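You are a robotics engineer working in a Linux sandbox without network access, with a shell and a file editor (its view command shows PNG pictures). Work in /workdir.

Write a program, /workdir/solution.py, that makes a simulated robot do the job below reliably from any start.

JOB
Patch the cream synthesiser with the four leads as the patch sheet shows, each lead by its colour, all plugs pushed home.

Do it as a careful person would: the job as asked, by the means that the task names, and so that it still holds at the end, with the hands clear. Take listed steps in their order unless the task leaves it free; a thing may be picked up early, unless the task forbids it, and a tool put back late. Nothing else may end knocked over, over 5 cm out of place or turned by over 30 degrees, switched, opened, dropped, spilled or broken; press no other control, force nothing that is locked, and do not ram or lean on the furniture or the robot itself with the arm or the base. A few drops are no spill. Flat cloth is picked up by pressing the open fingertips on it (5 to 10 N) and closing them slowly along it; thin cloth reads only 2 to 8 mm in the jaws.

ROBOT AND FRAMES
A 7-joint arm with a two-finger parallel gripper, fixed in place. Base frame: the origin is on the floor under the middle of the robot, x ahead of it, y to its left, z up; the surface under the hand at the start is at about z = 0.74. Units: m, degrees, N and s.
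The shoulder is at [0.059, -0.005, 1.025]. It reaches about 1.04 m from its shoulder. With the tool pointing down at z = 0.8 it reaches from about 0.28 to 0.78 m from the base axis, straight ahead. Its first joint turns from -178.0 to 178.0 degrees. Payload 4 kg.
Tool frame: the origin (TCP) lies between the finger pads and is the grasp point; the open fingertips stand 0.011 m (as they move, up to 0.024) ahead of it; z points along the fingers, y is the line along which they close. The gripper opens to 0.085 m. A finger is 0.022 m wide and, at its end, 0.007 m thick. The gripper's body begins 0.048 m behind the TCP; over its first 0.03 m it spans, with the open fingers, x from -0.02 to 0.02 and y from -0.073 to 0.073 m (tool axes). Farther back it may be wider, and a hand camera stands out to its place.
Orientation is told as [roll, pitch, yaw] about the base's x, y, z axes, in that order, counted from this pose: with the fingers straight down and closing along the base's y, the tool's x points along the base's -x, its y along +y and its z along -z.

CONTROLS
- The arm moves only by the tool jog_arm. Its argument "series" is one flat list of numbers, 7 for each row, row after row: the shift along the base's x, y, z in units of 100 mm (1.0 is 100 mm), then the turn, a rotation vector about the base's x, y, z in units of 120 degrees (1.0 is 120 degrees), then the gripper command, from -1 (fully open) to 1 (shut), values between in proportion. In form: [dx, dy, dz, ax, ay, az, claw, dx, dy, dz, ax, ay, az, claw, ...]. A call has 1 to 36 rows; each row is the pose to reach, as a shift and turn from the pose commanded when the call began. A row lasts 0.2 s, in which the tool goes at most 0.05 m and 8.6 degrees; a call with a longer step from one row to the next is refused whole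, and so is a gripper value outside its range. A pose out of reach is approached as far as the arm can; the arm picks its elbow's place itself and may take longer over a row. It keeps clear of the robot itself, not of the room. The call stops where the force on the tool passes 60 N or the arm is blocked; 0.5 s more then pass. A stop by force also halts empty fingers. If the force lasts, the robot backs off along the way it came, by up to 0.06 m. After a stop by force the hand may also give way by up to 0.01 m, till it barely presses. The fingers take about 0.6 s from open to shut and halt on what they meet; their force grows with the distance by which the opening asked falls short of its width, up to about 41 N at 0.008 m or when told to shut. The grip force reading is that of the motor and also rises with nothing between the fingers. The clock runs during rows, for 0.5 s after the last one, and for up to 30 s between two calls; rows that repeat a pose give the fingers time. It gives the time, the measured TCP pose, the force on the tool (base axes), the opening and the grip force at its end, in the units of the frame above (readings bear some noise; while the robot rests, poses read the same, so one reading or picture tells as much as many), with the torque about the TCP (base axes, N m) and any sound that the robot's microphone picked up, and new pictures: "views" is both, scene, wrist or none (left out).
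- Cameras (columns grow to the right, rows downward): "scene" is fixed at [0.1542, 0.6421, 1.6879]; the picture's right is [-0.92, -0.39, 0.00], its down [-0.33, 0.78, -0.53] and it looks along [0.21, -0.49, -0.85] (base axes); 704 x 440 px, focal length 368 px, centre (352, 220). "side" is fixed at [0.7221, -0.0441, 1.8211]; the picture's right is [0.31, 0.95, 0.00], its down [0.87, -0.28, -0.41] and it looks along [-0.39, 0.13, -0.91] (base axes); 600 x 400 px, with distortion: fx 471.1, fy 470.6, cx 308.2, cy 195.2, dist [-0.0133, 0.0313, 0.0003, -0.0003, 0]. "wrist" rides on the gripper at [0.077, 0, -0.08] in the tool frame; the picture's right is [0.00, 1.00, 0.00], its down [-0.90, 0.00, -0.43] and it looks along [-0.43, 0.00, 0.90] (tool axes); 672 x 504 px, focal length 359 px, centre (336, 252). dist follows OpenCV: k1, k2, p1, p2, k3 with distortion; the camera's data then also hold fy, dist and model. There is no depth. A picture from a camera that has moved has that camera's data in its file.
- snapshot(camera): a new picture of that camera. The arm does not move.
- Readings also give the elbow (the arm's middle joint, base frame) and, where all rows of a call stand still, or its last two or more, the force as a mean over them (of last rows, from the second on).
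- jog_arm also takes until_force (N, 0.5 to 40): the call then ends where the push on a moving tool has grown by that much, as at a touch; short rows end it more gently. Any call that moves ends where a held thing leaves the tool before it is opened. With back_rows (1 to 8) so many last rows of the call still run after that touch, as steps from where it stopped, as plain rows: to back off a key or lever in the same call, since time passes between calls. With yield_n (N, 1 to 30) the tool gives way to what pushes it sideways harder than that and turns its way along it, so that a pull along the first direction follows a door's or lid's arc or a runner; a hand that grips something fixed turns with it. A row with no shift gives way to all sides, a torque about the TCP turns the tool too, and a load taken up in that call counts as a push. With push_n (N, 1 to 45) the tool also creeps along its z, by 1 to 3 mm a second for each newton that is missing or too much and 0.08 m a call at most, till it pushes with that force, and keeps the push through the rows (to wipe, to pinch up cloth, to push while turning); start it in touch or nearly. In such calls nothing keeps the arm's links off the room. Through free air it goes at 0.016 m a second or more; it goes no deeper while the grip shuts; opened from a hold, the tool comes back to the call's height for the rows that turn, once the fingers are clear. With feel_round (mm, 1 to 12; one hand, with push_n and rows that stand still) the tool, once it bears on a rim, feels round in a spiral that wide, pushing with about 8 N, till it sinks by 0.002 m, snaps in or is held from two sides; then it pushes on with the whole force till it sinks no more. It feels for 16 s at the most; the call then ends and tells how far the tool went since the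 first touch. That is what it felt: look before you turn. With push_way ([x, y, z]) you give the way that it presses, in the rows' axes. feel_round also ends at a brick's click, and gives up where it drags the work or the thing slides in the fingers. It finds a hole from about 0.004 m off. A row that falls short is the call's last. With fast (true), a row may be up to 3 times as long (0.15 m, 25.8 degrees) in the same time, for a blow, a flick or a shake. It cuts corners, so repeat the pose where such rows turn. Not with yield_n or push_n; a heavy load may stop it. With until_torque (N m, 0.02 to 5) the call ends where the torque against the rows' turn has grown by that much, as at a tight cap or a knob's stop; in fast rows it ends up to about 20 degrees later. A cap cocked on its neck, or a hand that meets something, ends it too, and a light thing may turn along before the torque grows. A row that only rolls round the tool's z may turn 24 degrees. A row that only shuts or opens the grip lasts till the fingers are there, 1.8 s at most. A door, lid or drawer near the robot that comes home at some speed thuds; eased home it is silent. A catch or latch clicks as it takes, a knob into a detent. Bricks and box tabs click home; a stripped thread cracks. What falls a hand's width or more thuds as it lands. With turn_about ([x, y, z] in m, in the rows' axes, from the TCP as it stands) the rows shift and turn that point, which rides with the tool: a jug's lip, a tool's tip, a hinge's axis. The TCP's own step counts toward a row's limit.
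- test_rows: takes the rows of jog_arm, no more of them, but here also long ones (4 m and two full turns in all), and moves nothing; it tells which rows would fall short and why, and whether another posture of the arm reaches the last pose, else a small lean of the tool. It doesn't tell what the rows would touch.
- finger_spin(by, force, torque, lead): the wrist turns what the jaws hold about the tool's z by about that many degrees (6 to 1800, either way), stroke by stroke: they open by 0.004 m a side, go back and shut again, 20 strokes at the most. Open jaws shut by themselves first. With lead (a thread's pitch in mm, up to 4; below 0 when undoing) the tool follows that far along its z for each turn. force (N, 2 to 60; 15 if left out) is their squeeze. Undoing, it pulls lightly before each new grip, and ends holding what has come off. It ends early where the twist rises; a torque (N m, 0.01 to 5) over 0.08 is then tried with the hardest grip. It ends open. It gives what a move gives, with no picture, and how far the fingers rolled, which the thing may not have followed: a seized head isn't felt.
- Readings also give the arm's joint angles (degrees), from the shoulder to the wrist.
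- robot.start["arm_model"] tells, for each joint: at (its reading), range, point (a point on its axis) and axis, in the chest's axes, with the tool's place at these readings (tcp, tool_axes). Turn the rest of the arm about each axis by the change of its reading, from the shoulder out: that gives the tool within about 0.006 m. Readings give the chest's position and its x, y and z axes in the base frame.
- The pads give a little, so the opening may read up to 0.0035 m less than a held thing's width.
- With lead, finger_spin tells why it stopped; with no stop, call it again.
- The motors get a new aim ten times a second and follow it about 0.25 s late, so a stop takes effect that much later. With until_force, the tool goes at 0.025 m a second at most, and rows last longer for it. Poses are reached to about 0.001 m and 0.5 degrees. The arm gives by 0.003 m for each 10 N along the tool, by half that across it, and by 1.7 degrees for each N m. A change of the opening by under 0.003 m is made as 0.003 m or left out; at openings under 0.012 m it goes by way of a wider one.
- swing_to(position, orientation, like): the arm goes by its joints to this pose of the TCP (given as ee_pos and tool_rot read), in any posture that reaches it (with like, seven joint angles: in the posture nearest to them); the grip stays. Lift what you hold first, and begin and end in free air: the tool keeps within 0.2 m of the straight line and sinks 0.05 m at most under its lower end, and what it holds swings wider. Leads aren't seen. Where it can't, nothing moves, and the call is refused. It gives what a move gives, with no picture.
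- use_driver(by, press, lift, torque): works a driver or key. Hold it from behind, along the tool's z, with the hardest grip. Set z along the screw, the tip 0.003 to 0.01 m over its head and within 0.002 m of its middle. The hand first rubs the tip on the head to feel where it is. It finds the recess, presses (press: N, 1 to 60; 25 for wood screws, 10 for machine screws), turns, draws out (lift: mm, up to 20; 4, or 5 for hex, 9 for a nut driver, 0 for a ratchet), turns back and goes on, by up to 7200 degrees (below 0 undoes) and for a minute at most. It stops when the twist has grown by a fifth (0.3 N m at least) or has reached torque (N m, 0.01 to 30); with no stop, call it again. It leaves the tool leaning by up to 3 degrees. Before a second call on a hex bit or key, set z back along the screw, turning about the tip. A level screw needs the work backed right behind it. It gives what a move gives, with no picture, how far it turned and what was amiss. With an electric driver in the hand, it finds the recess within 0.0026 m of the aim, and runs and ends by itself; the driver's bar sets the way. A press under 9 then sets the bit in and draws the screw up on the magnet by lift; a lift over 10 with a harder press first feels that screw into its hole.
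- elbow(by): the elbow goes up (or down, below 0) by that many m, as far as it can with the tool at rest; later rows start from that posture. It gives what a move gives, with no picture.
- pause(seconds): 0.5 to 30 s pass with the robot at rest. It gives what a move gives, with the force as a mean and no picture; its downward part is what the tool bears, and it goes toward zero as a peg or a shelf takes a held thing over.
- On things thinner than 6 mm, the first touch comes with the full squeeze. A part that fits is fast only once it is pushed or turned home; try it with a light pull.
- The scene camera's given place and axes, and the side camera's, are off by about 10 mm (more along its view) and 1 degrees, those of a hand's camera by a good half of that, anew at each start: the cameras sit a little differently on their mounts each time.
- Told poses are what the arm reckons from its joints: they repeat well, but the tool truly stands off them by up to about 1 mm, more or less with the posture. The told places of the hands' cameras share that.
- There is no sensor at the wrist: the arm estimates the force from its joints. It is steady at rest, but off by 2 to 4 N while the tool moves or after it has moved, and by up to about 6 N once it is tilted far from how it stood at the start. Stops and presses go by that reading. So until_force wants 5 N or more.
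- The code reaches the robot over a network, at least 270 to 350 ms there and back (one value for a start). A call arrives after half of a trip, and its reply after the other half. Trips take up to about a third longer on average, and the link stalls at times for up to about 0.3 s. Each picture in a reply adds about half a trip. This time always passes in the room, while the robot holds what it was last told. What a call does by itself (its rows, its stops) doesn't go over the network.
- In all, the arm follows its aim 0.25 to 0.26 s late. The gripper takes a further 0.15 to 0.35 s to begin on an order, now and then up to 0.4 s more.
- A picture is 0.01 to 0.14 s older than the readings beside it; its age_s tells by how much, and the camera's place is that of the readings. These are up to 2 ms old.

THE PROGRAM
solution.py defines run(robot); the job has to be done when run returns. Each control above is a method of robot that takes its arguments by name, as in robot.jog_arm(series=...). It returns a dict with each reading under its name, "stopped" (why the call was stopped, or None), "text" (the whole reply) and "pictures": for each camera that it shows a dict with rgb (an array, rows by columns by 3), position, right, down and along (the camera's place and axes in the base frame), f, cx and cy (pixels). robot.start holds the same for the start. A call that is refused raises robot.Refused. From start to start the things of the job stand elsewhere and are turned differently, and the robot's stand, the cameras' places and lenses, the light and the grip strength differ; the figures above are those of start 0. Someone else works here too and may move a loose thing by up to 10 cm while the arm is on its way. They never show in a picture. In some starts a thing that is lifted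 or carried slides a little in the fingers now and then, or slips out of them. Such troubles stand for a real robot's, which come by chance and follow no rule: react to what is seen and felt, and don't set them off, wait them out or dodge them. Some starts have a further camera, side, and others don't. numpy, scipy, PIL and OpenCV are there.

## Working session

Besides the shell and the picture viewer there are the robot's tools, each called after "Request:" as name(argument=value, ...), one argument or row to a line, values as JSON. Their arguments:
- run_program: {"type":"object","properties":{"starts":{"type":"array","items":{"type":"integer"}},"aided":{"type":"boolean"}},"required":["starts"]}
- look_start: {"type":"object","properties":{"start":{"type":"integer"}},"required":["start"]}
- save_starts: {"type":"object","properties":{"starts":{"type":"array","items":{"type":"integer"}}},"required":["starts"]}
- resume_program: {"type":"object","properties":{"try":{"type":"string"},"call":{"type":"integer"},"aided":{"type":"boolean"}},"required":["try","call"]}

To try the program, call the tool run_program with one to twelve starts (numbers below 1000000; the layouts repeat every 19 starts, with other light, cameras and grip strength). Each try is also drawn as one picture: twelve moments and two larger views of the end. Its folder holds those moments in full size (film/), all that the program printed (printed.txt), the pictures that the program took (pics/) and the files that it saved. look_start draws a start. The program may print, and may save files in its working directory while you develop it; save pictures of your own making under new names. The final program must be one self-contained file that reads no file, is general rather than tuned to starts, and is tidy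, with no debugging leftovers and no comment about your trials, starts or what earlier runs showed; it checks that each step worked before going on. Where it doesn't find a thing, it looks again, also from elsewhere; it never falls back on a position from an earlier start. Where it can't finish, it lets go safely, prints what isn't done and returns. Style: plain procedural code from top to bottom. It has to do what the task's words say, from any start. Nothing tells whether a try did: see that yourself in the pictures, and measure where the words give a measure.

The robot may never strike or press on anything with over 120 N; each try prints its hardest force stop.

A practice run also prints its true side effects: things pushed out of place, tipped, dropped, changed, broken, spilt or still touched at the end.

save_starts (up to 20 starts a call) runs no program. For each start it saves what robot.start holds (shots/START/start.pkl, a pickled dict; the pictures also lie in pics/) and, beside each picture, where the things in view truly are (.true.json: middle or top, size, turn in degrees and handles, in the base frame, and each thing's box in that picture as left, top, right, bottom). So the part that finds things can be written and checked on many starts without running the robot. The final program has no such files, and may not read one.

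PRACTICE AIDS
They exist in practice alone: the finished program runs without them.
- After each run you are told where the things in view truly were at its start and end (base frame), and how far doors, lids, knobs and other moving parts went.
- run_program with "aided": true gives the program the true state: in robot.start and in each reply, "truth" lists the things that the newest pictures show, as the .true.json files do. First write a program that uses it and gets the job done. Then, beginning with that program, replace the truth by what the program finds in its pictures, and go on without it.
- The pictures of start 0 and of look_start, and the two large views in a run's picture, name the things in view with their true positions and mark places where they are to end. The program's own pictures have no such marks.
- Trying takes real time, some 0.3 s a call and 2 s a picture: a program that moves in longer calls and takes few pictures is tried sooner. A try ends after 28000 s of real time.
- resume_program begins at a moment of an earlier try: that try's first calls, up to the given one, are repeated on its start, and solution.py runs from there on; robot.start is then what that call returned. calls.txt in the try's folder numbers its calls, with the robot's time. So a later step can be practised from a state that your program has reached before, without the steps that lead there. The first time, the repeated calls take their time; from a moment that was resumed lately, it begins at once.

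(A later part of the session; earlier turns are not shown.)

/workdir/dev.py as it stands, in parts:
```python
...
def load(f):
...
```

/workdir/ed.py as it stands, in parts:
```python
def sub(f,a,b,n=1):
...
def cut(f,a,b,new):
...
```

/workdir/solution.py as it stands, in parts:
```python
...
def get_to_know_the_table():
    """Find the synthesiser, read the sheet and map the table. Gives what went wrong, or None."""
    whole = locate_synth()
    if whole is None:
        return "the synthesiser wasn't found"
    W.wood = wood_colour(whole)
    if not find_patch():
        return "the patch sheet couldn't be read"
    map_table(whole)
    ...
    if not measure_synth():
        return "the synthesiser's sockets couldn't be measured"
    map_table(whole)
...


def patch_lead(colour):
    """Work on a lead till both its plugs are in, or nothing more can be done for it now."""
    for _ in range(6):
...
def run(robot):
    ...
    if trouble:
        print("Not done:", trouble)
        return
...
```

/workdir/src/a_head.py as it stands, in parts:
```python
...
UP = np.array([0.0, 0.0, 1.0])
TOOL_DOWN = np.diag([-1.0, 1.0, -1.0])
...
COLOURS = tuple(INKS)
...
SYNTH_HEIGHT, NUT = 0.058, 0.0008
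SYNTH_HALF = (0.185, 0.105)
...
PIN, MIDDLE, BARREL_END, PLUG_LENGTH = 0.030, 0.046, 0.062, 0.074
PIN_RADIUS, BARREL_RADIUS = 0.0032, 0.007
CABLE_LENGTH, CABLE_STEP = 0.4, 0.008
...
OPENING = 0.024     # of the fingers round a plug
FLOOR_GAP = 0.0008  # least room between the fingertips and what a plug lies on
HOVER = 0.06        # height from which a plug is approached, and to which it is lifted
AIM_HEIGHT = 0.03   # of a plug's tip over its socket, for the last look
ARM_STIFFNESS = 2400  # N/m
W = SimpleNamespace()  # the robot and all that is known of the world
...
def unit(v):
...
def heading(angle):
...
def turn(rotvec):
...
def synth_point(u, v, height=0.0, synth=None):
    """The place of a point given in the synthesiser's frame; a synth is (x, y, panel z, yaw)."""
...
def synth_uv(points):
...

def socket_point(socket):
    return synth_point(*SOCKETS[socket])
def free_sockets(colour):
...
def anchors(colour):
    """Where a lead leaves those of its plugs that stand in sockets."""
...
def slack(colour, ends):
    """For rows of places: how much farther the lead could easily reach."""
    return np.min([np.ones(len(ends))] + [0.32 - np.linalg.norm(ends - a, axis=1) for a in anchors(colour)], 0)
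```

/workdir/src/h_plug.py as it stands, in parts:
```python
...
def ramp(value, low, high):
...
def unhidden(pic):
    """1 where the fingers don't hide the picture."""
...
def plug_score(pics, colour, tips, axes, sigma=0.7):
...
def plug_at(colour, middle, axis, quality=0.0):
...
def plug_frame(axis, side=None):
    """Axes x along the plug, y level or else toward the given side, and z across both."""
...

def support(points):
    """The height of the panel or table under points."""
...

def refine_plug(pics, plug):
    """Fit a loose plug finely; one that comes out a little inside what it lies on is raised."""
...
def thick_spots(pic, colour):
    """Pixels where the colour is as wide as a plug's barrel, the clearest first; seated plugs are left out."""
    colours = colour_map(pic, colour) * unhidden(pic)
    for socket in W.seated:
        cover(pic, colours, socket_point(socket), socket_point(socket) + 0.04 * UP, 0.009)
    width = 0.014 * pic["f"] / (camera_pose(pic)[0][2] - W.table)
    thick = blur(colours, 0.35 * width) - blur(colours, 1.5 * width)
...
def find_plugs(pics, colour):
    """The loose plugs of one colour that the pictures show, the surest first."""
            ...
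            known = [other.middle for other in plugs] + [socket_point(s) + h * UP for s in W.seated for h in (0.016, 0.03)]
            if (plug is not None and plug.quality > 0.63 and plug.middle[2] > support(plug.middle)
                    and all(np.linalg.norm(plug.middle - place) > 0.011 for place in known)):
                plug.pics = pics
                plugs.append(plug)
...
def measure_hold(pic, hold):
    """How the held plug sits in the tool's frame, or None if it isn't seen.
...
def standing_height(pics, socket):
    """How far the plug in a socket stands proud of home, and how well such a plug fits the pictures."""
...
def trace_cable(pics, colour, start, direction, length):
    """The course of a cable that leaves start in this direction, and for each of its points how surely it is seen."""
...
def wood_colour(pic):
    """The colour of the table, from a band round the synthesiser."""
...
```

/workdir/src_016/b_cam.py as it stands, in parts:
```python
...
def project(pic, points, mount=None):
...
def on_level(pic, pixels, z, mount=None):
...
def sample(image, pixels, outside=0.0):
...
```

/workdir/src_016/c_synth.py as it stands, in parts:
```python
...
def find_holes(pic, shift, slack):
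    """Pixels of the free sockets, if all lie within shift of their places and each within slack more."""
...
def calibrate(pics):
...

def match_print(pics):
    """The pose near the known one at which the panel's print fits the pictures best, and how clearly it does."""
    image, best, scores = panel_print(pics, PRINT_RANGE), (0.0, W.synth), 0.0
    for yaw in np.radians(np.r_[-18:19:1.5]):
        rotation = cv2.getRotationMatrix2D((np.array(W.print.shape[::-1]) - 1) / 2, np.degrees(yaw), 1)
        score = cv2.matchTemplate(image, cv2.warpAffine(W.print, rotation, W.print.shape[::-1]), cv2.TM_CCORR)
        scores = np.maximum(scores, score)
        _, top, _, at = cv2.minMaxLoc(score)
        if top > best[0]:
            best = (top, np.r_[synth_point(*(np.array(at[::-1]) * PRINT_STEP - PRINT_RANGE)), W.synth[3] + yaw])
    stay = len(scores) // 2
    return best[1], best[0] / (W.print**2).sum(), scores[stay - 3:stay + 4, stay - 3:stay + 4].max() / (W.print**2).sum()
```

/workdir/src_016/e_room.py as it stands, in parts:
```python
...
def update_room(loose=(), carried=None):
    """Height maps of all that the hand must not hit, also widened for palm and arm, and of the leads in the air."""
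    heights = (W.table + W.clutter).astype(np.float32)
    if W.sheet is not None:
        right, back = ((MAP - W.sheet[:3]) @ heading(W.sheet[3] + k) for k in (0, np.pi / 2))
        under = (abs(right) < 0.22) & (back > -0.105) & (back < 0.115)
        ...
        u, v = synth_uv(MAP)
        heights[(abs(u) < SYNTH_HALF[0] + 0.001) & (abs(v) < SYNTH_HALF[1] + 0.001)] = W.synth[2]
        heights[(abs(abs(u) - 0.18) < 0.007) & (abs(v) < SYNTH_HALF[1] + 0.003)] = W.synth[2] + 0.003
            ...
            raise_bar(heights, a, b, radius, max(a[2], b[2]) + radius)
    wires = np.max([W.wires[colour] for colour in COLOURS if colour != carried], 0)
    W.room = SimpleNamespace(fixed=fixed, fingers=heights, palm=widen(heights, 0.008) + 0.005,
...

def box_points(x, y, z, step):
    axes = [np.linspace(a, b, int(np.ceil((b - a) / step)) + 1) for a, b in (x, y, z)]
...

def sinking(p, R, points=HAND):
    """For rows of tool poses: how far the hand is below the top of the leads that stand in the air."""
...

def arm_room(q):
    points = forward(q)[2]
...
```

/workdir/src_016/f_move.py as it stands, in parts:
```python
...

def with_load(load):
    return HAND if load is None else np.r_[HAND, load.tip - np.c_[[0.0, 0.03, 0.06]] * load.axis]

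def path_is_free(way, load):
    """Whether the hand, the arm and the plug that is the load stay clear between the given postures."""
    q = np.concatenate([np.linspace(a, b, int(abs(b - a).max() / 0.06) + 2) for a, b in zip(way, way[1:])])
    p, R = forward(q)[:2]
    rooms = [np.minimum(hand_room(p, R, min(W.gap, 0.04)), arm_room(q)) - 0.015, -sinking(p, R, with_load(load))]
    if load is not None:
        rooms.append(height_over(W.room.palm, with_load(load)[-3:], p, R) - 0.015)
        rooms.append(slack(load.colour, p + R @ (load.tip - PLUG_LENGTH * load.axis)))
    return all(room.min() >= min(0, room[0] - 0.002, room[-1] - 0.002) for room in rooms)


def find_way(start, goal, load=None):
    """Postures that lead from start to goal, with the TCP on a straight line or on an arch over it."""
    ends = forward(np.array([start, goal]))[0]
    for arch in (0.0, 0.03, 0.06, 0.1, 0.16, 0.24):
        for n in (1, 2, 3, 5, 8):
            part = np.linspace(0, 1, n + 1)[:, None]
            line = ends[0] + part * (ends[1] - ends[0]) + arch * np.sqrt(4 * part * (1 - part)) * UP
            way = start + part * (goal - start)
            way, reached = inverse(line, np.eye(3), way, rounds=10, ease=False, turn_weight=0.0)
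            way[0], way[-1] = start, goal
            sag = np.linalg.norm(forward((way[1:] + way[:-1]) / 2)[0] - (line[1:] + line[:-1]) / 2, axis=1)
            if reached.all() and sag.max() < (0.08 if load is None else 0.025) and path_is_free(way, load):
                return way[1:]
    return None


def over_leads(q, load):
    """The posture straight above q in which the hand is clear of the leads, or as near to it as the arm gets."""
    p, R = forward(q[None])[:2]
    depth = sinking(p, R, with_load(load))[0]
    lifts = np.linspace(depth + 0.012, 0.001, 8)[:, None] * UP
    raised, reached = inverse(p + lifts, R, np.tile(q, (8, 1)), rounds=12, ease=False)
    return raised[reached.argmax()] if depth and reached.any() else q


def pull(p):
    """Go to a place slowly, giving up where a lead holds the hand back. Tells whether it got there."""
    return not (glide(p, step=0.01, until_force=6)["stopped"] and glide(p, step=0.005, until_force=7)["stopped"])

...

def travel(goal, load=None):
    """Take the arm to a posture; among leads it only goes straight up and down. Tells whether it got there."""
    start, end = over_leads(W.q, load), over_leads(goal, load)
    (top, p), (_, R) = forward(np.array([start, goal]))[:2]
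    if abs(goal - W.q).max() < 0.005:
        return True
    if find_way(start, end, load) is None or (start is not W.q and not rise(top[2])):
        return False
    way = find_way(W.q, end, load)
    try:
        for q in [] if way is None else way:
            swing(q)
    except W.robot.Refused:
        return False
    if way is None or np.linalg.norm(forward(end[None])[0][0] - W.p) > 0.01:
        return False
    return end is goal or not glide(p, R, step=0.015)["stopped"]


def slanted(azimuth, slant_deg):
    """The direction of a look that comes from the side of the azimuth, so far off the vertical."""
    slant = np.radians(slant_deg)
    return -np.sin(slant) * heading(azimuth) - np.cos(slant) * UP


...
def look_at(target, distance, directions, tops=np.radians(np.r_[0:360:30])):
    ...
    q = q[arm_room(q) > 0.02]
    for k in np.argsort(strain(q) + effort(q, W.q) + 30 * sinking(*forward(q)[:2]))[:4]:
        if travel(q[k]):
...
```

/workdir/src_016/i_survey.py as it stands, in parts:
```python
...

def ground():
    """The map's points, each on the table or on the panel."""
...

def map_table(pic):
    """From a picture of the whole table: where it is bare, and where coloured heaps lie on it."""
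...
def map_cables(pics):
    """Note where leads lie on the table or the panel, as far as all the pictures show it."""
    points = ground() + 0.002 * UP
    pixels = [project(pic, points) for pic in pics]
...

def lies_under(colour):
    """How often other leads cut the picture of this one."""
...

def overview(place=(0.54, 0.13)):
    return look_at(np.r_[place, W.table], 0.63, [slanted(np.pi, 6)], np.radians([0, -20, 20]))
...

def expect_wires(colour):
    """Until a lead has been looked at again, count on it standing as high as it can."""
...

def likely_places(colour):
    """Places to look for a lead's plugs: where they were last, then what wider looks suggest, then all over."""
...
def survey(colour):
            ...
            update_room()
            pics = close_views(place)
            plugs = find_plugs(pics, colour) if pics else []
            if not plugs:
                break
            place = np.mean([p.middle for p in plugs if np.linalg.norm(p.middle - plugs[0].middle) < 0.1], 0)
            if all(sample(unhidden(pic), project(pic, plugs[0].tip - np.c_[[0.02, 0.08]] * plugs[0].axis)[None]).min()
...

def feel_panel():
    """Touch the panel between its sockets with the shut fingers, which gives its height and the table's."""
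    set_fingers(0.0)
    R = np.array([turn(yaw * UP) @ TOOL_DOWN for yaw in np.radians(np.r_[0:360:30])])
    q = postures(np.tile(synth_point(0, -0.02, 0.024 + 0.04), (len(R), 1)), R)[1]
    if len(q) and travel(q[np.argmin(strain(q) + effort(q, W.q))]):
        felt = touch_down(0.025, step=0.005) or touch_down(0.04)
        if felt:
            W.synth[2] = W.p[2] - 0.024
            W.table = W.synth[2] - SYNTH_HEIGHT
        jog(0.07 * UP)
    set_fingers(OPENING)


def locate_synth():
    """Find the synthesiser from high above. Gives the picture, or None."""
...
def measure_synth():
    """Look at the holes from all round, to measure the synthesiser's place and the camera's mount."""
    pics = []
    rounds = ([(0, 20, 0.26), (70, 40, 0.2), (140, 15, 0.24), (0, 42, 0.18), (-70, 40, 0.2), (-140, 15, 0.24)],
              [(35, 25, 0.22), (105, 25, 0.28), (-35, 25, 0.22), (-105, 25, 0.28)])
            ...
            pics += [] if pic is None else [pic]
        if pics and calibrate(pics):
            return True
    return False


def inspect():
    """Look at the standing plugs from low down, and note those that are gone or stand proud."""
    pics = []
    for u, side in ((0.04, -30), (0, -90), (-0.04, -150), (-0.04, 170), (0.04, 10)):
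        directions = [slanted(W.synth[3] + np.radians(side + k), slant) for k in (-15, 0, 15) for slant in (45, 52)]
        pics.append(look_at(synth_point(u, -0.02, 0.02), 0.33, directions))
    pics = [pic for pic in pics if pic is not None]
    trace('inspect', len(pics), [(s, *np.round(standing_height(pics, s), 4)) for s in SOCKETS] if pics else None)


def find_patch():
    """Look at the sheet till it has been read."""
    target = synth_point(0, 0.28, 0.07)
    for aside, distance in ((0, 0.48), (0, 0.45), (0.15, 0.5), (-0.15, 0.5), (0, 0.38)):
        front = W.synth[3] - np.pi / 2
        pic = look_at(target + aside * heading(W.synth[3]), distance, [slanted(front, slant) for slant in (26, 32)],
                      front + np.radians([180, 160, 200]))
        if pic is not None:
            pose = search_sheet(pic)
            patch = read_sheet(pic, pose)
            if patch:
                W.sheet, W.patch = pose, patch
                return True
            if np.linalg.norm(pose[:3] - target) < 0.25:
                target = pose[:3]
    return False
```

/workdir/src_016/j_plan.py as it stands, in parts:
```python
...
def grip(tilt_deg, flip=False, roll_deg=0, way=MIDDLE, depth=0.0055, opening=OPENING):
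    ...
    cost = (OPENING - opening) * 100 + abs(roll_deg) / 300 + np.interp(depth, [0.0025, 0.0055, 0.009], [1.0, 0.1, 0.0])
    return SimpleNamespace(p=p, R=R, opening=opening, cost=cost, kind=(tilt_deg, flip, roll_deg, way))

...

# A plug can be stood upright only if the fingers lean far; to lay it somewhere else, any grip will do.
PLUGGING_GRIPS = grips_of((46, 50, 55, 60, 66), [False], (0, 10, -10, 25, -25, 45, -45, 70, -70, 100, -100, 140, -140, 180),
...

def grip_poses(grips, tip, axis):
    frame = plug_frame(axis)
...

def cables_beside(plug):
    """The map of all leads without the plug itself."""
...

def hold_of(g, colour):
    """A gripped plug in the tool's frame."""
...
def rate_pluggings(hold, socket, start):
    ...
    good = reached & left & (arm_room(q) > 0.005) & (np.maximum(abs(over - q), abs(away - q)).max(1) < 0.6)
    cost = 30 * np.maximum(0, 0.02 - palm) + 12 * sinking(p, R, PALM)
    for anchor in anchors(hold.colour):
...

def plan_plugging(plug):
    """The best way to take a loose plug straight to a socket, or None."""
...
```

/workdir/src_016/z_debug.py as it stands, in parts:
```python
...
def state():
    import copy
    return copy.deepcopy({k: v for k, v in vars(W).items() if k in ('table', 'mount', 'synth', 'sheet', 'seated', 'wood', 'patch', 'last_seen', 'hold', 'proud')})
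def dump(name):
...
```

```bash
cd /workdir; python3 - <<'E'
from ed import *
# ---- head
sub('a_head.py','AIM_HEIGHT = 0.03   # of a plug\'s tip over its socket, for the last look','AIM_HEIGHT = 0.055  # of a plug\'s tip over its socket when it arrives there')
sub('a_head.py','[0.32 - np.linalg.norm','[0.35 - np.linalg.norm')
sub('a_head.py','def socket_point(','''def apart(synth, other):
    """About how far the synthesiser's ends lie apart between two poses."""
    return np.linalg.norm((synth - other) * [1, 1, 0, 0.15])


def support(points):
    """The height of the panel or table under points."""
    u, v = synth_uv(points)
    return np.where((abs(u) < SYNTH_HALF[0]) & (abs(v) < SYNTH_HALF[1]), W.synth[2], W.table)


def socket_point(''')
cut('h_plug.py','def support(points):','def refine_plug(','')
# ---- synth
cut('c_synth.py','def match_print(',None,'''def match_print(pics):
    """The pose near the known one at which the panel's print fits the pictures best, and how well it does."""
    image, best = panel_print(pics, PRINT_RANGE), (W.synth, 0.0)
    for yaw in np.radians(np.r_[-24:25:1.5]):
        rotation = cv2.getRotationMatrix2D((np.array(W.print.shape[::-1]) - 1) / 2, np.degrees(yaw), 1)
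        score = cv2.matchTemplate(image, cv2.warpAffine(W.print, rotation, W.print.shape[::-1]), cv2.TM_CCORR)
        _, top, _, at = cv2.minMaxLoc(score / (W.print**2).sum())
        if top > best[1]:
            best = (np.r_[synth_point(*(np.array(at[::-1]) * PRINT_STEP - PRINT_RANGE)), W.synth[3] + yaw], top)
    return best


def follow_synth(pics):
    """Follow the synthesiser if the pictures show that it has been moved. Tells whether it was."""
    before, (pose, fit) = W.synth, match_print(pics)
    if fit < 0.16:
        return False
    W.synth = pose
    holes = [find_holes(pic, 0.005, 0.003) for pic in pics]
    measured = sum(map(len, holes)) >= 5 and np.median(fit_synth(pics, holes, False)) < 0.001
    if not measured:
        W.synth = pose
    if apart(W.synth, before) < (0.002 if measured and fit > 0.3 else 0.007):
        W.synth = before
        return False
    trace('MOVED', fit, measured, W.synth - before)
    return True
''')
# ---- room
sub('e_room.py','''    """Height maps of all that the hand must not hit, also widened for palm and arm, and of the leads in the air."""''','''    """Height maps of what the hand must not hit, also widened for palm and arm, and of what it is to pass over."""''')
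sub('e_room.py','''    heights = (W.table + W.clutter).astype(np.float32)
''','''    heights = (W.table + W.clutter).astype(np.float32)
    wires, ceiling = np.zeros_like(heights), np.zeros_like(heights)
''')
sub('e_room.py','''        for socket in W.seated:
            raise_bar(heights, socket_point(socket), socket_point(socket), 0.009, W.synth[2] + 0.048)
''','''        for socket, colour in W.seated.items():
            raise_bar(heights, socket_point(socket), socket_point(socket), 0.009, W.synth[2] + 0.048)
            if colour != carried and colour in W.courses:
                points = synth_point(*W.courses[colour])
                np.maximum.at(wires, cell(points), points[:, 2] + 0.004)
            elif colour != carried:
                raise_bar(wires, socket_point(socket), socket_point(socket), 0.15, W.synth[2] + 0.2)
        ceiling[(abs(u) < SYNTH_HALF[0] + 0.1) & (abs(v) < SYNTH_HALF[1] + 0.1)] = W.synth[2] + 0.08
''')
cut('e_room.py','    wires = np.max([W.wires','def box_points(','''    wires = widen(wires, 0.016)
    W.room = SimpleNamespace(fixed=fixed, fingers=heights, palm=widen(heights, 0.008) + 0.005, wires=wires,
                             arm=ndimage.maximum_filter(heights, 55) + 0.055, ceiling=np.maximum(wires, ceiling))


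''')
cut('e_room.py','def sinking(','def arm_room(','''def sinking(heights, p, R, points=HAND):
    """For rows of tool poses: how far the hand is below the heights."""
    return np.maximum(0, -height_over(heights, points, p, R))


''')
# ---- moving
cut('f_move.py','def with_load(','def pull(','''def path_is_free(way, load):
    """Whether the hand, the arm and the plug that is the load stay clear between the given postures."""
    q = np.concatenate([np.linspace(a, b, int(abs(b - a).max() / 0.06) + 2) for a, b in zip(way, way[1:])])
    p, R = forward(q)[:2]
    rooms = [np.minimum(hand_room(p, R, min(W.gap, 0.04)), arm_room(q)) - 0.015, -sinking(W.room.ceiling, p, R)]
    if load is not None:
        rooms.append(height_over(W.room.palm, load.tip - np.c_[[0.0, 0.03, 0.06]] * load.axis, p, R) - 0.01)
        rooms.append(slack(load.colour, p + R @ (load.tip - PLUG_LENGTH * load.axis)))
    return all(room.min() >= min(0, room[0] - 0.002, room[-1] - 0.002) for room in rooms)


def find_way(start, goal, load=None):
    """Postures that lead from start to goal, with the TCP on a straight line or on an arch over it; or None."""
    ends = forward(np.array([start, goal]))[0]
    for arch in (0.0, 0.03, 0.06, 0.1, 0.16, 0.24):
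        for n in (1, 2, 3, 5, 8):
            part = np.linspace(0, 1, n + 1)[:, None]
            line = ends[0] + part * (ends[1] - ends[0]) + arch * np.sqrt(4 * part * (1 - part)) * UP
            way = start + part * (goal - start)
            way, reached = inverse(line, np.eye(3), way, rounds=10, ease=False, turn_weight=0.0)
            way[0], way[-1] = start, goal
            sag = np.linalg.norm(forward((way[1:] + way[:-1]) / 2)[0] - (line[1:] + line[:-1]) / 2, axis=1)
            if reached.all() and sag.max() < (0.045 if load is None else 0.025) and path_is_free(way, load):
                return list(way[1:])
    return None


def raised(q, extra):
    """The posture straight above q in which the hand is over the ceiling, or as near to it as the arm gets."""
    p, R = forward(q[None])[:2]
    depth = sinking(W.room.ceiling, p, R)[0] + extra
    lifts = np.linspace(depth + 0.012, 0.001, 8)[:, None] * UP
    higher, reached = inverse(p + lifts, R, np.tile(q, (8, 1)), rounds=12, ease=False)
    return higher[reached.argmax()] if depth and reached.any() else q


''')
sub('f_move.py','''def pull(p):
    """Go to a place slowly, giving up where a lead holds the hand back. Tells whether it got there."""
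    return not (glide(p, step=0.01, until_force=6)["stopped"] and glide(p, step=0.005, until_force=7)["stopped"])''','''def pull(p, R=None):
    """Go to a pose slowly, giving up where something holds the hand back. Tells whether it got there."""
    return any(not glide(p, R, step=step, until_force=force)["stopped"] for step, force in ((0.01, 6), (0.005, 7)))''')
cut('f_move.py','def travel(','def slanted(','''def travel(goal, load=None):
    """Take the arm to a posture; under the ceiling it only goes straight up and down. Tells whether it got there."""
    if abs(goal - W.q).max() < 0.005:
        return True
    for extra in (0.0, 0.04, 0.1):
        start, end = raised(W.q, extra), raised(goal, extra)
        way = find_way(start, end, load)
        if way:
            break
    else:
        trace('NOPATH', load is not None)
        return False
    (top, over, p), (*_, R) = forward(np.array([start, end, goal]))[:2]
    if start is not W.q:
        way = rise(top[2]) and (find_way(W.q, end, load) or abs(W.q - start).max() < 0.1 and way)
    try:
        for q in way or []:
            swing(q)
    except W.robot.Refused:
        return False
    return np.linalg.norm(over - W.p) < 0.01 and bool(way) and (end is goal or pull(p, R))


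''')
sub('f_move.py','30 * sinking(*forward(q)[:2]))[:4]','30 * sinking(W.room.ceiling, *forward(q)[:2]))[:4]')
# ---- survey
cut('i_survey.py','def ground(','def map_table(','')
sub('i_survey.py','points = ground() + 0.002 * UP','points = MAP + (support(MAP) + 0.002)[..., None] * UP')
cut('i_survey.py','def lies_under(','def overview(','')
cut('i_survey.py','def expect_wires(','def likely_places(','''def map_courses(pics):
    """Note where the leads that stand in the panel run, in the synthesiser's frame, and where their loose ends are."""
    for colour in set(W.seated.values()):
        traces = [trace_cable(pics, colour, anchor, UP, CABLE_LENGTH) for anchor in anchors(colour)]
        points = np.concatenate([course[sure > 0.15] for course, sure in traces])
        W.courses[colour] = (*synth_uv(points), points[:, 2] - W.synth[2])
        if len(traces) == 1 and len(pics) == 3 and traces[0][1][-10:].mean() > 0.4:
            W.last_seen[colour] = traces[0][0][-1]


def look_over():
    """Look at the whole panel from three sides, to see where it stands and how high the leads reach."""
    update_room()
    target, tops, pics = synth_point(0, 0.01, 0.04), W.synth[3] + np.radians([90, 70, 110, -90, -70, -110]), []
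    bearing = np.arctan2(target[1], target[0])
    for side in (-1, 0, 1) if W.p[1] < W.synth[1] else (1, 0, -1):
        for azimuth, distance in ((85, 0.48), (110, 0.45), (110, 0.38)):
            azimuths = bearing + np.radians((side * azimuth or 180) + np.array([-10, 10]))
            slants = (22, 27) if side else (26, 33)
            pic = look_at(target, distance, [slanted(a, slant) for a in azimuths for slant in slants], tops)
            if pic is not None:
                pics.append(pic)
                break
    if pics:
        follow_synth(pics)
    if len(pics) >= 2:
        map_courses(pics)
    update_room()
    trace('wires', len(pics), {c: round(float(v[2].max(initial=0)), 3) for c, v in W.courses.items()})


''')
sub('i_survey.py','''            pics = close_views(place)
            plugs = find_plugs(pics, colour) if pics else []
''','''            pics = close_views(place)
            if pics and follow_synth(pics):
                update_room()
            plugs = find_plugs(pics, colour) if pics else []
''')
cut('i_survey.py','def feel_panel(','def locate_synth(','''def feel_panel():
    """Touch the panel between its sockets with the shut fingers, which gives its height and the table's."""
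    set_fingers(0.0)
    R = np.array([turn(yaw * UP) @ TOOL_DOWN for yaw in np.radians(np.r_[0:360:30])])
    q = postures(np.tile(synth_point(0, -0.02, 0.024 + 0.04), (len(R), 1)), R)[1]
    if len(q) and travel(q[np.argmin(strain(q) + effort(q, W.q))]):
        felt = touch_down(0.025, step=0.005) or touch_down(0.03)
        if felt and abs(W.p[2] - 0.024 - W.synth[2]) < 0.012:
            W.synth[2] = W.p[2] - 0.024
            W.table = W.synth[2] - SYNTH_HEIGHT
        jog(0.1 * UP)
    set_fingers(OPENING)


''')
sub('i_survey.py','''    pics = []
    rounds = (''','''    pics, W.mount = [], np.zeros(6)
    rounds = (''')
sub('i_survey.py','''        if pics and calibrate(pics):
            return True''','''        if pics and calibrate(pics):
            W.print = panel_print(pics, 0)
            return True''')
cut('i_survey.py','def inspect(','def find_patch(','''def inspect():
    """Look at the standing plugs from low down. Forgets those that are gone, and gives those that stand proud."""
    pics = []
    for slants, distance in (((45, 52), 0.33), ((35, 40), 0.3)):
        for u, side in ((0.04, -30), (0, -90), (-0.04, -150), (-0.04, 170), (0.04, 10)) if len(pics) < 3 else ():
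            directions = [slanted(W.synth[3] + np.radians(side + k), slant) for k in (-15, 0, 15) for slant in slants]
            pic = look_at(synth_point(u, -0.02, 0.02), distance, directions)
            pics += [] if pic is None else [pic]
    if not pics:
        return list(W.unsnapped)
    follow_synth(pics)
    trace('inspect', len(pics), [(s, *np.round(standing_height(pics, s), 4)) for s in W.seated])
    proud = []
    for socket, colour in list(W.seated.items()):
        height, fit = standing_height(pics, socket)
        del W.seated[socket]
        if fit < 0.48 and sum(socket in find_holes(pic, 0.002, 0.003) for pic in pics) >= min(2, len(pics)):
            continue
        W.seated[socket] = colour
        if fit > 0.48 and height > 0.0035 or socket in W.unsnapped and (fit < 0.48 or height > 0.0015):
            proud.append(socket)
    return proud


''')
sub('h_plug.py','''            if (plug is not None and plug.quality > 0.63 and plug.middle[2] > support(plug.middle)
''','''            if (plug is not None and plug.quality > 0.63 and plug.middle[2] > support(plug.middle)
                    and plug.tip[2] > support(plug.tip) - 0.003
''')
E
```

```text
(no output)
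```

```bash
cd /workdir; python3 - <<'E'
from ed import *
sub('a_head.py','''def support(points):
    """The height of the panel or table under points."""
    u, v = synth_uv(points)
    return np.where((abs(u) < SYNTH_HALF[0]) & (abs(v) < SYNTH_HALF[1]), W.synth[2], W.table)''','''def off_synth(points):
    """How far points lie outside the synthesiser, seen from above; negative inside."""
    u, v = synth_uv(points)
    return np.maximum(abs(u) - SYNTH_HALF[0], abs(v) - SYNTH_HALF[1])


def support(points):
    """The height of the panel or table under points."""
    return np.where(off_synth(points) < 0, W.synth[2], W.table)''')
sub('h_plug.py','''            if (plug is not None and plug.quality > 0.63 and plug.middle[2] > support(plug.middle)
                    and plug.tip[2] > support(plug.tip) - 0.003
''','''            if (plug is not None and plug.quality > 0.63 and plug.middle[2] > support(plug.middle)
                    and plug.tip[2] > (W.synth[2] if off_synth(plug.tip) < -0.004 else W.table) - 0.004
''')
sub('e_room.py','heights[(abs(u) < SYNTH_HALF[0] + 0.001) & (abs(v) < SYNTH_HALF[1] + 0.001)] = W.synth[2]','heights[off_synth(MAP) < 0.001] = W.synth[2]')
sub('e_room.py','ceiling[(abs(u) < SYNTH_HALF[0] + 0.1) & (abs(v) < SYNTH_HALF[1] + 0.1)] =','ceiling[off_synth(MAP) < 0.1] =')

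sub('j_plan.py','''    return SimpleNamespace(p=p, R=R, opening=opening, cost=cost, kind=(tilt_deg, flip, roll_deg, way))''','''    return SimpleNamespace(p=p, R=R, back=turn([roll, 0, 0]) @ UP, opening=opening, cost=cost,
                           kind=(tilt_deg, flip, roll_deg, way), on_cable=False)''')
cut('j_plan.py','# A plug can be stood upright','def grip_poses(','''# A plug can be stood upright only if the fingers lean far. To lay it somewhere else any grip will do,
# but only from one on its barrel with the camera toward its tip can the hand lean over without letting go.
PLUGGING_GRIPS = grips_of((40, 46, 50, 55, 60, 66), [False],
                          (0, 10, -10, 25, -25, 45, -45, 70, -70, 100, -100, 140, -140, 180),
                          [MIDDLE], lambda tilt, way: abs(tilt - 57) / 20)
LEANING_GRIPS = grips_of(range(-45, 46, 15), [False], (0, 10, -10, 25, -25, 45, -45, 70, -70), (MIDDLE, 0.037),
                         lambda tilt, way: abs(tilt - 20) / 120 + (MIDDLE - way) * 50)
MOVING_GRIPS = grips_of(range(-45, 61, 15), (False, True), (0, 10, -10, 30, -30, 60, -60), (MIDDLE, 0.036, 0.017),
                        lambda tilt, way: abs(tilt) / 90 + (MIDDLE - way) * 50)


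def cable_grips(plug):
    """Grips from above on the cable behind a plug; level is the same grip once the plug lies on the table."""
    course, sure = trace_cable(plug.pics, plug.colour, plug.tip - PLUG_LENGTH * plug.axis, -plug.axis, 0.18)
    frame, flat, grips = plug_frame(plug.axis), plug_frame(unit(plug.axis * [1, 1, 0] + 1e-6)), []
    for k in range(2, len(course) - 1):
        if sure[k] < 0.4 or sure[:k].mean() < 0.4:
            continue
        along = plug_frame(unit((course[k - 1] - course[k + 1]) * [1, 1, 0] + 1e-6))
        p = np.r_[course[k, :2], max(course[k, 2] - 0.01, support(course[k]) + 0.002) + 0.024]
        for flip in (False, True):
            R = along @ grip(0, flip).R
            level = SimpleNamespace(p=flat.T @ (p - plug.tip) * [1, 1, 0] + 0.02 * UP, R=flat.T @ R)
            grips.append(SimpleNamespace(p=frame.T @ (p - plug.tip), R=frame.T @ R, back=frame.T @ UP, opening=OPENING,
                                         cost=0.05 * abs(k - 5), kind=(k, flip), on_cable=True, level=level))
    return grips


''')
cut('j_plan.py','def cables_beside(','def hold_of(','''def cables_beside(plug, on_cable):
    """The map of all leads without the part that is to be gripped."""
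    own = np.full(MAP.shape[:2], on_cable, np.float32)
    raise_bar(own, plug.tip - 0.03 * plug.axis, plug.tip - 0.075 * plug.axis, 0.014, 1)
    return np.max([W.cables[c] * (own == 0 if c == plug.colour else 1) for c in COLOURS], 0)


def rate_grips(grips, plug):
    """The grips that the hand and the arm can take on a plug, as (cost, grip, posture over it)."""
    if not grips:
        return []
    p, R = grip_poses(grips, plug.tip, plug.axis)
    cost, cables = np.array([g.cost for g in grips]), cables_beside(plug, grips[0].on_cable)
    for failed_p, failed_R in W.failed_grips:
        cost += 2.0 * (np.linalg.norm(p - failed_p, axis=1) < 0.015) * ((R * failed_R).sum((1, 2)) > 2.9)
    for opening in {g.opening for g in grips}:
        rows = np.flatnonzero([g.opening == opening for g in grips])
        cost[rows] += np.where(hand_room(p[rows], R[rows], opening) > FLOOR_GAP, 0, np.inf)
        rows = rows[np.isfinite(cost[rows])]
        cost[rows] += cable_cost(p[rows], R[rows], opening, cables)
        cost[rows] += np.where(hand_room(p[rows], R[rows], opening + 0.004) > 0, 0, 0.7)
    best_of_kind = {grips[k].kind: k for k in np.argsort(-cost) if np.isfinite(cost[k])}
    free = np.array(sorted(best_of_kind.values(), key=lambda k: cost[k])[:70], int)
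    row, q = postures(p[free], R[free])
    row = free[row]
    over, reached = inverse(p[row] + HOVER * UP, R[row], q, rounds=8, ease=False)
    good = reached & (arm_room(q) > 0) & (abs(over - q).max(1) < 0.6)
    cost = cost[row] + (strain(q) + strain(over)) / 2 + effort(over, W.q) / 5 + 8 * sinking(W.room.wires, p[row], R[row])
    return sorted([(cost[k], grips[row[k]], over[k]) for k in np.flatnonzero(good)], key=lambda option: option[0])


''')
sub('j_plan.py','12 * sinking(p, R, PALM)','12 * sinking(W.room.wires, p, R, PALM)')
cut('j_plan.py','def plan_plugging(',None,'''def nearest_socket(plug):
    return min(free_sockets(plug.colour), key=lambda socket: np.linalg.norm(socket_point(socket) - plug.middle))


def plan_plugging(plug):
    """Ways to take a loose plug straight to its socket."""
    socket = nearest_socket(plug)
    return [SimpleNamespace(cost=cost + more / 2, plug=plug, grip=g, q=q, there=None, socket=socket)
            for cost, g, q in rate_grips(PLUGGING_GRIPS, plug)[:8]
            for more, _ in rate_pluggings(hold_of(g, plug.colour), socket, q)[:1]]


def resting_places(plug, least_way):
    """Poses on the bare table or the panel in which the hand could lean over a plug, as (cost, tip, axis).

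    With a least way the plug is to be left there: it has to go that far, and it would spring back from a turn.
    """
    floor = MAP + support(MAP)[..., None] * UP
    on_panel = (off_synth(MAP) < 0) & (least_way == 0)
    taken = (W.room.fingers > floor[..., 2] + 0.002) | (((W.bare == 0) | (off_synth(MAP) < 0.004)) & ~on_panel)
    taken = taken.astype(np.uint8)
    others = np.max([W.cables[colour] for colour in COLOURS if colour != plug.colour], 0)
    shut = widen(taken, 0.03) | widen(others, 0.024)
    middles = floor[::10, ::10][shut[::10, ::10] == 0] + BARREL_RADIUS * UP
    middles, axes = np.repeat(middles, 24, 0), np.tile([heading(a) for a in np.radians(np.r_[0:360:15])], (len(middles), 1))
    tips, way = middles + MIDDLE * axes, np.linalg.norm(middles - plug.middle, axis=1)
    cost = 4 * way + 25 * np.maximum(0, least_way - way)
    cost += (1.2 if least_way else 0.6) * np.arccos(np.clip(axes @ plug.axis, -1, 1))
    cost += 0.3 * widen(W.cables[plug.colour], 0.02)[cell(middles)] + 3 * widen(taken, 0.012)[cell(tips)]
    cost += 0.3 * widen(taken, 0.05)[cell(middles)] + 0.5 * on_panel[cell(middles)]
    cost += 30 * np.maximum(0, 0.08 - slack(plug.colour, tips - PLUG_LENGTH * axes))
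    g = grip(55)
    frames = np.stack([axes, np.cross(UP, axes), np.tile(UP, (len(axes), 1))], 2)
    p, R = tips + frames @ g.p, frames @ g.R
    reach = np.linalg.norm(p - 0.31 * R[:, :, 2] - W.arm.points[1], axis=1)
    order = np.array([k for k in np.argsort(cost) if 0.33 < reach[k] < 0.68][:2500], int)
    order = order[hand_room(p[order] + 0.002 * UP, R[order], 0.04) > 0][:150]
    row, q = postures(p[order], R[order])
    row, best = order[row], {}
    total = cost[row] + strain(q) / 2 + 9 * (arm_room(q) < 0.01) + 8 * sinking(W.room.wires, p[row], R[row])
    for k in np.argsort(total):
        best.setdefault(row[k], (total[k], tips[row[k]], axes[row[k]]))
    return list(best.values())[:40]


def poses_at(g, places):
    return [np.concatenate(k) for k in zip(*(grip_poses([g], tip, axis) for _, tip, axis in places))]


def plan_moving(plug, grips, lean):
    """Ways to lay a plug in a better place and, if asked, to lean the hand over there and take it to its socket."""
    options, plans, socket, more = rate_grips(grips, plug), [], None, 0.0
    places = resting_places(plug, 0 if lean else 0.07 + 0.02 * W.moves[plug.colour]) if options else []
    if places and lean:
        socket = nearest_socket(plug)
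        more = min([cost for cost, _ in rate_pluggings(hold_of(grip(55), plug.colour), socket, options[0][2])] + [np.inf])
    for cost, g, q in options[:8] if places and more < np.inf else []:
        p, R = poses_at(g.level if g.on_cable else grip(*g.kind[:2], 0, g.kind[3]), places)
        row, there = postures(p + HOVER * UP, R)
        down, reached = inverse(p[row], R[row], there, rounds=8, ease=False)
        good = reached & (hand_room(p[row], R[row], OPENING) > 0) & (arm_room(down) > 0)
        total = cost + more / 2 + np.array([places[k][0] for k in row]) + strain(there) / 2 + effort(there, q) / 2
        if lean:
            p, R = poses_at(grip(55), places)
            leant, reached = inverse(p[row], R[row], down, rounds=20, ease=False)
            good &= reached & (leant[:, 5] * down[:, 5] > 0.06) & (arm_room(leant) > 0)
            total += strain(leant) / 2 + np.maximum(0, abs(leant - down).max(1) - 1.0)
        plans += [SimpleNamespace(cost=total[k], plug=plug, grip=g, q=q, there=there[k], socket=socket)
                  for k in np.flatnonzero(good)]
    return plans


def plan_next(plugs):
    """The best next step for a lead, or None. A plug close by the synthesiser goes first, lest it be pushed closer."""
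    best = None
    for surcharge, planner in ((0.0, plan_plugging),
                               (0.5, lambda plug: plan_moving(plug, LEANING_GRIPS, True)),
                               (3.5, lambda plug: plan_moving(plug, MOVING_GRIPS, False)),
                               (4.5, lambda plug: plan_moving(plug, cable_grips(plug), False))):
        for plug in plugs if best is None or best.cost > surcharge + 1.5 else []:
            update_room([other for other in W.loose if other is not plug], plug.colour)
            for plan in planner(plug):
                plan.cost += surcharge + sum(ramp(-abs(off_synth(other.middle)), -0.09, -0.04)
                                             for other in plugs if other is not plug)
                best = plan if best is None or plan.cost < best.cost else best
    return best
''')
E
cat > src/k_act.py <<'E'


# ---------------------------------------------------------------- handling a plug

def holding():
    return W.gap > 0.003


def on_barrel():
    return 0.0105 < W.gap < 0.016


def held_tip():
    return W.p + W.R @ W.hold.tip


def tip_to(place, **options):
    return glide(place - W.R @ W.hold.tip, **options)


def approach(p):
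    """Go the last bit of the way to a grip gently. Tells whether nothing was in the way."""
    for force in (7, 10):
        glide(p, step=0.002, until_force=force)
        if np.linalg.norm(W.p - p) < 0.002:
            return True
    return False


def look_again(plug):
    """The plug as one more picture shows it, or None if it or the synthesiser has been moved."""
    pic = snapshot()
    plug = refine_plug(plug.pics + [pic], plug)
    shown = sample(unhidden(pic), project(pic, plug.tip - np.c_[np.r_[0:PLUG_LENGTH:0.005]] * plug.axis)[None]).mean()
    fit = plug_score([pic], plug.colour, plug.tip[None], plug.axis[None], 1.6)[0]
    trace('again', fit, shown, plug.quality)
    return None if follow_synth([pic]) or fit < 0.5 * ramp(shown, 0.3, 0.8) - 0.02 else plug


def pick(plan):
    """Grip the planned plug, if it still lies there, and lift it. Tells whether it is held."""
    update_room(W.loose)
    set_fingers(plan.grip.opening)
    plug = look_again(plan.plug) if travel(plan.q) else None
    p, R = (k[0] for k in grip_poses([plan.grip], (plug or plan.plug).tip, (plug or plan.plug).axis))
    if plug is not None:
        if pull(p + 0.016 * plug_frame(plug.axis) @ plan.grip.back, R) and approach(p):
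            if plan.grip.on_cable:
                touch_down(0.004)
            W.hold = hold_of(plan.grip, plug.colour)
            W.courses.pop(plug.colour, None)
            set_fingers(0.0)
        else:
            trace('BLOCKED', W.p - p, W.force, pic=True)
        trace('gripped', W.gap, W.force)
        pull(W.p + HOVER * UP)
        update_room([other for other in W.loose if other is not plan.plug], plug.colour)
        if W.opening == 0 and (holding() or plan.grip.on_cable):
            return True
    trace('NOPICK', plug is None, W.gap)
    W.failed_grips.append((p, R))
    return False


def set_down():
    """Lower the held plug to what lies under it."""
    W.last_seen[W.hold.colour] = W.p + W.R @ W.hold.middle
    W.last_seen[W.hold.colour][2] = support(W.p)
    lowest = min(held_tip()[2], W.p[2] + (finger_points(W.gap) @ W.R[2]).min())
    if not touch_down(max(lowest - support(W.p) - 0.012, 0.001), force=8, step=0.005):
        touch_down(0.016)
    jog(0.001 * UP)


def let_go():
    set_fingers(OPENING + 0.002)
    pull(W.p + HOVER * UP)


def lean_over(first):
    """With the plug lying between the loosened fingers, lean the hand over and grip anew. Tells whether it holds."""
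    axis, middle = unit(W.R @ W.hold.axis * [1, 1, 0]), W.p + W.R @ W.hold.middle
    if abs(middle[2] - support(middle) - BARREL_RADIUS) > 0.006 or not on_barrel():
        trace('NOLEAN', middle, W.gap)
        return False
    tip = np.r_[middle[:2], support(middle) + BARREL_RADIUS] + MIDDLE * axis
    set_fingers(0.018)
    for tilt in np.linspace(first.kind[0], 55, 1 + int(np.ceil((55 - first.kind[0]) / 19)))[1:]:
        glide(*(k[0] for k in grip_poses([grip(tilt)], tip, axis)))
    W.hold = hold_of(grip(55), W.hold.colour)
    set_fingers(0.0)
    trace('leant', W.gap, W.force, W.p - grip_poses([grip(55)], tip, axis)[0][0], pic=True)
    return on_barrel() and pull(W.p + HOVER * UP)


def see_hold():
    """Measure anew how the plug sits in the hand. Gives the picture, or None if no plug is seen there."""
    pic = snapshot()
    hold = measure_hold(pic, W.hold) if holding() else None
    if hold is None:
        return None
    if W.hold.quality and np.linalg.norm(hold.tip - W.hold.tip) < 0.002 and hold.axis @ W.hold.axis > 0.998:
        hold = plug_at(hold.colour, (hold.middle + W.hold.middle) / 2, unit(hold.axis + W.hold.axis), hold.quality)
    W.hold = hold
    return pic


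def carry_over(socket):
    """Take the held plug to stand over a socket. Tells whether it got there."""
    update_room([plug for plug in W.loose if plug.colour != W.hold.colour], W.hold.colour)
    return any(holding() and travel(q, W.hold) for _, q in rate_pluggings(W.hold, socket, W.q)[:4])


def refind_socket(pic, socket):
    """The socket's place as this picture shows it, or None if the holes aren't where they were."""
    holes = find_holes(pic, 0.004, 0.003)
    trace('holes', len(holes), socket in holes)
    if not holes:
        return None
    offsets = np.array([on_level(pic, pixel, W.synth[2] + NUT) - NUT * UP - socket_point(s) for s, pixel in holes.items()])
    weights = np.array([1 / (0.03 + np.linalg.norm(socket_point(s) - socket_point(socket))) for s in holes])
    agreed = np.linalg.norm(offsets[:, None] - offsets, axis=2) < 0.001
    weights *= agreed[np.argmax(agreed @ weights)]
    trace('offset', np.average(offsets, 0, weights**2), (weights > 0).sum())
    return socket_point(socket) + np.average(offsets, 0, weights**2)


def aim(socket):
    """Bring the held plug upright over its socket, looking after each move. Gives the socket's place, or None."""
    for _ in range(8):
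        pic = see_hold()
        moved = pic is not None and follow_synth([pic])
        target = None if pic is None else refind_socket(pic, socket)
        if target is None:
            return None
        lean = Rotation.align_vectors([-UP], [W.R @ W.hold.axis])[0]
        R, off = lean.as_matrix() @ W.R, held_tip() - target
        trace('aim', off, np.degrees(lean.magnitude()))
        if moved or lean.magnitude() > np.radians(6):
            if not carry_over(socket):
                return None
        elif np.hypot(*off[:2]) > 0.0015 or off[2] > 0.02 or lean.magnitude() > np.radians(2):
            pull(target + 0.016 * UP - R @ W.hold.tip, R)
        else:
            return target
    return None


def enter(target):
    """Lower the plug gently, at the target and then just beside it. Tells whether its pin went into the socket."""
    behind = unit(-W.R[:, 2] * [1, 1, 0])
    for back, side in ((0, 0), (0.0018, 0), (-0.0018, 0), (0, 0.0018), (0, -0.0018)):
        tip_to(target + back * behind + side * np.cross(UP, behind) + 0.005 * UP)
        for force in (7, 10):
            touch_down(held_tip()[2] - target[2] + 0.014, force=force)
            trace('entered', held_tip() - target, W.force)
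            if held_tip()[2] < target[2] - 0.007:
                return holding()
        trace('MISS', pic=True)
        jog(0.005 * UP)
    return False


def push_home(target, extra):
    """Push the held plug down its socket in small steps, then ease off. Tells whether it snapped home.

    Near home the push may grow by extra newtons over what the way there took.
    """
    home, rest, stiffest = target[2] - PIN - 0.001, W.force[2], 0.0
    W.snapped = False
    jog(min(home + 0.005 - held_tip()[2], 0) * UP, step=0.004, hold=2)
    steps = []
    for _ in range(14):
        left, force = held_tip()[2] - home, W.force[2] - rest
        steps.append((round(left * 1000, 1), round(force)))
        stiffest = max(stiffest, force) if left > 0.007 else stiffest
        if W.snapped or left < -0.004 or force > 42 or (left < 0.007 and force > max(stiffest, 12) + extra):
            break
        jog(-0.003 * UP, hold=2)
    if W.snapped:
        jog(-0.002 * UP, hold=2)
    trace('pushed', W.snapped, steps, held_tip() - target, W.force)
    jog(np.clip((W.force[2] - rest) / ARM_STIFFNESS, 0, 0.018) * UP, step=0.005)
    return W.snapped


def standing_hold(way, depth):
    """The hold of a plug that stands upright in the fingers as they lean now, gripped so far from its tip."""
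    return hold_of(grip(np.degrees(np.arcsin(-W.R[2, 2])), way=way, depth=depth), W.hold.colour)


def shift_grip(target, way, depth):
    """Grip the plug that stands a little proud in the socket anew, so far from its tip."""
    set_fingers(OPENING)
    W.hold = standing_hold(way, depth)
    tip_to(target + (0.004 - PIN) * UP, step=0.01)
    set_fingers(0.0)
    trace('shifted', way, W.gap, pic=True)


def push_by_shoulder(target):
    """Push a standing plug with the fingertips behind its barrel, where they can't slide. Tells whether it snapped."""
    for way in BARREL_END + np.array([0.005, 0.01, 0.016]):
        shift_grip(target, way, 0.007)
        if not on_barrel():
            W.hold = standing_hold(BARREL_END - 0.001, 0.007)
            return holding() and push_home(target, 40)
    return False


def sweep(target, way, stroke):
    """With the held plug's pin, push a lead that lies by the socket along the panel, as far as there is room."""
    tips = target + np.c_[np.r_[-0.014:stroke:0.002]] * way
    p = tips - W.R @ W.hold.tip
    free = widen(W.room.fingers, 0.01)[cell(tips)] < W.synth[2] + 0.005
    free &= hand_room(p, np.tile(W.R, (len(p), 1, 1)), W.gap) > 0.003
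    p = p[np.cumprod(free) > 0]
    trace('sweep', way, len(p))
    if len(p):
        glide(p[0] + 0.012 * UP)
        glide(p[0], step=0.004)
        glide(p[-1], step=0.005, until_force=7)
        trace('swept', W.force, pic=True)
        jog(0.012 * UP)


def seat(socket):
    """Push the held plug home; while a lead lies under its barrel, pull it out and sweep that lead away.

    Tells whether the plug ends in the socket. W.snapped tells whether it is home.
    """
    W.snapped, misses, first = False, 0, np.arctan2(W.R[1, 1], W.R[0, 1])
    for attempt in range(8):
        target = aim(socket)
        if target is None or misses == 2:
            return False
        if not enter(target):
            misses += 1
        elif push_home(target, 10) or push_by_shoulder(target) or attempt == 7:
            return True
        else:
            trace('TRAPPED', pic=True)
            shift_grip(target, MIDDLE, 0.0055)
            tip_to(target + 0.016 * UP, step=0.005)
            if not see_hold():
                return True
            sweep(target, heading(first + 2.4 * attempt), 0.035 + 0.004 * attempt)
        tip_to(target + 0.016 * UP)
    return False


def leave_standing(socket):
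    """Open the fingers round a plug that stands in its socket, and draw them off it."""
    W.seated[socket] = W.hold.colour
    W.unsnapped = W.unsnapped - {socket} if W.snapped else W.unsnapped | {socket}
    set_fingers(OPENING + 0.002)
    jog(-0.04 * W.R[:, 2], step=0.012)


def carry_out(plan):
    """Take the planned plug to a better place, to its socket, or both; if that fails, lay it back."""
    if not pick(plan):
        return
    colour, back = plan.plug.colour, plan.q
    if plan.there is not None:
        arrived = travel(plan.there, W.hold)
        trace('carried', arrived, W.gap)
        set_down()
        back = plan.there if arrived else back
        if not (arrived and plan.socket and lean_over(plan.grip)):
            W.moves[colour] += 1
            return let_go()
    if on_barrel() and see_hold() and carry_over(plan.socket) and seat(plan.socket):
        leave_standing(plan.socket)
        for other in W.loose:
            if other.colour == colour and other is not plan.plug:
                away = (other.middle - socket_point(plan.socket)) * [1, 1, 0]
                W.last_seen[colour] = other.middle - unit(away) * max(0, np.linalg.norm(away) - 0.32)
        return
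    trace('GIVEUP', W.gap, pic=True)
    if holding():
        travel(back, W.hold)
        set_down()
    let_go()


def push_again(socket):
    """Go to a plug that stands proud in its socket, and push it home."""
    W.hold, target = hold_of(grip(55), W.seated.pop(socket)), socket_point(socket)
    update_room()
    options = rate_pluggings(W.hold, socket, W.q)
    W.seated[socket] = W.hold.colour
    update_room()
    set_fingers(OPENING + 0.002)
    for _, q in options[:4]:
        R = forward(q[None])[1][0]
        p = target + (0.025 - PIN) * UP - R @ W.hold.tip
        back, reached = inverse(p[None] - 0.04 * R[:, 2], R[None], q[None], ease=False)
        if reached[0] and travel(back[0]) and approach(p):
            push_by_shoulder(target)
            W.snapped |= socket not in W.unsnapped
            W.courses.pop(W.hold.colour, None)
            return leave_standing(socket)
E
cat > src/l_main.py <<'E'


# ---------------------------------------------------------------- the job

def begin(robot):
    W.robot, W.snapped, W.opening = robot, False, OPENING
    W.table, W.mount, W.synth, W.sheet, W.hold = 0.74, np.zeros(6), None, None, None
    W.seated, W.unsnapped, W.courses, W.last_seen, W.loose, W.failed_grips = {}, set(), {}, {}, [], []
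    W.moves = {colour: 0 for colour in COLOURS}
    W.cables = {colour: np.zeros(MAP.shape[:2], np.uint8) for colour in COLOURS}
    W.clutter = np.where(MAP[..., 0] > 0.62, 0.28, 0.08)
    read_arm(robot.start)
    note(robot.start)
    update_room()
    glide(np.r_[W.p[:2], max(W.p[2], 1.1)])


def get_to_know_the_table():
    """Find the synthesiser, read the sheet and map the table. Gives what went wrong, or None."""
    whole = locate_synth()
    if whole is None:
        return "the synthesiser wasn't found"
    W.wood = wood_colour(whole)
    if not find_patch():
        return "the patch sheet couldn't be read"
    for _ in range(3):
        map_table(whole)
        update_room()
        feel_panel()
        measured = W.synth if measure_synth() else None
        if measured is not None:
            measured = W.synth
        whole = locate_synth() or whole
        if measured is not None and apart(W.synth, measured) < 0.015:
            break
    else:
        return "the synthesiser's sockets couldn't be measured"
    W.synth = measured
    map_table(whole)
    map_cables([whole])
    for colour in COLOURS:
        spots = [on_level(whole, pixel, W.table) for pixel in thick_spots(whole, colour)]
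        spots = [spot for spot in spots if W.bare[cell(spot)]][:2]
        if spots:
            W.last_seen[colour] = np.mean([s for s in spots if np.linalg.norm(s - spots[0]) < 0.1], 0)
    trace('known', W.synth, W.mount, W.patch, W.last_seen)
    return None


def patch_lead(colour):
    """Work on a lead till both its plugs are in, or nothing more can be done for it now."""
    for _ in range(6):
        if not free_sockets(colour):
            return
        plugs = survey(colour)
        trace('survey', colour, [(p.middle, p.axis.round(2), round(p.quality, 2)) for p in plugs])
        plan = plan_next(plugs)
        if plan is None:
            trace('NOPLAN')
            return
        trace('plan', plan.cost, plan.grip.kind, plan.grip.opening, plan.there is not None, plan.socket, np.degrees(plan.q).round())
        carry_out(plan)
        look_over()


def patch_all():
    """Patch the leads, the nearest first, then check them and do over what is amiss. Gives what is left undone."""
    order = sorted(COLOURS, key=lambda c: off_synth(W.last_seen[c]) if c in W.last_seen else 1.0)
    for _ in range(4):
        for colour in order:
            patch_lead(colour)
        proud = inspect()
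        if not proud and len(W.seated) == 2 * len(COLOURS):
            return []
        for socket in proud:
            push_again(socket)
            look_over()
    return ([f"a {colour} plug isn't in its socket" for colour in COLOURS for _ in free_sockets(colour)]
            + [f"a {W.seated[socket]} plug isn't pushed home" for socket in inspect()])


def run(robot):
    begin(robot)
    trouble = get_to_know_the_table()
    undone = [trouble] if trouble else patch_all()
    overview()
    print("Not done: " + "; ".join(undone) if undone else "All four leads are patched.")
E
python3 - <<'E'
from ed import *
sub('l_main.py','''        measured = W.synth if measure_synth() else None
        if measured is not None:
            measured = W.synth
''','''        measured = W.synth if measure_synth() else None
''')
sub('z_debug.py',"'hold', 'proud')","'hold', 'unsnapped', 'courses', 'moves')")
E
sh build.sh
```

```text
1834 solution.py
```

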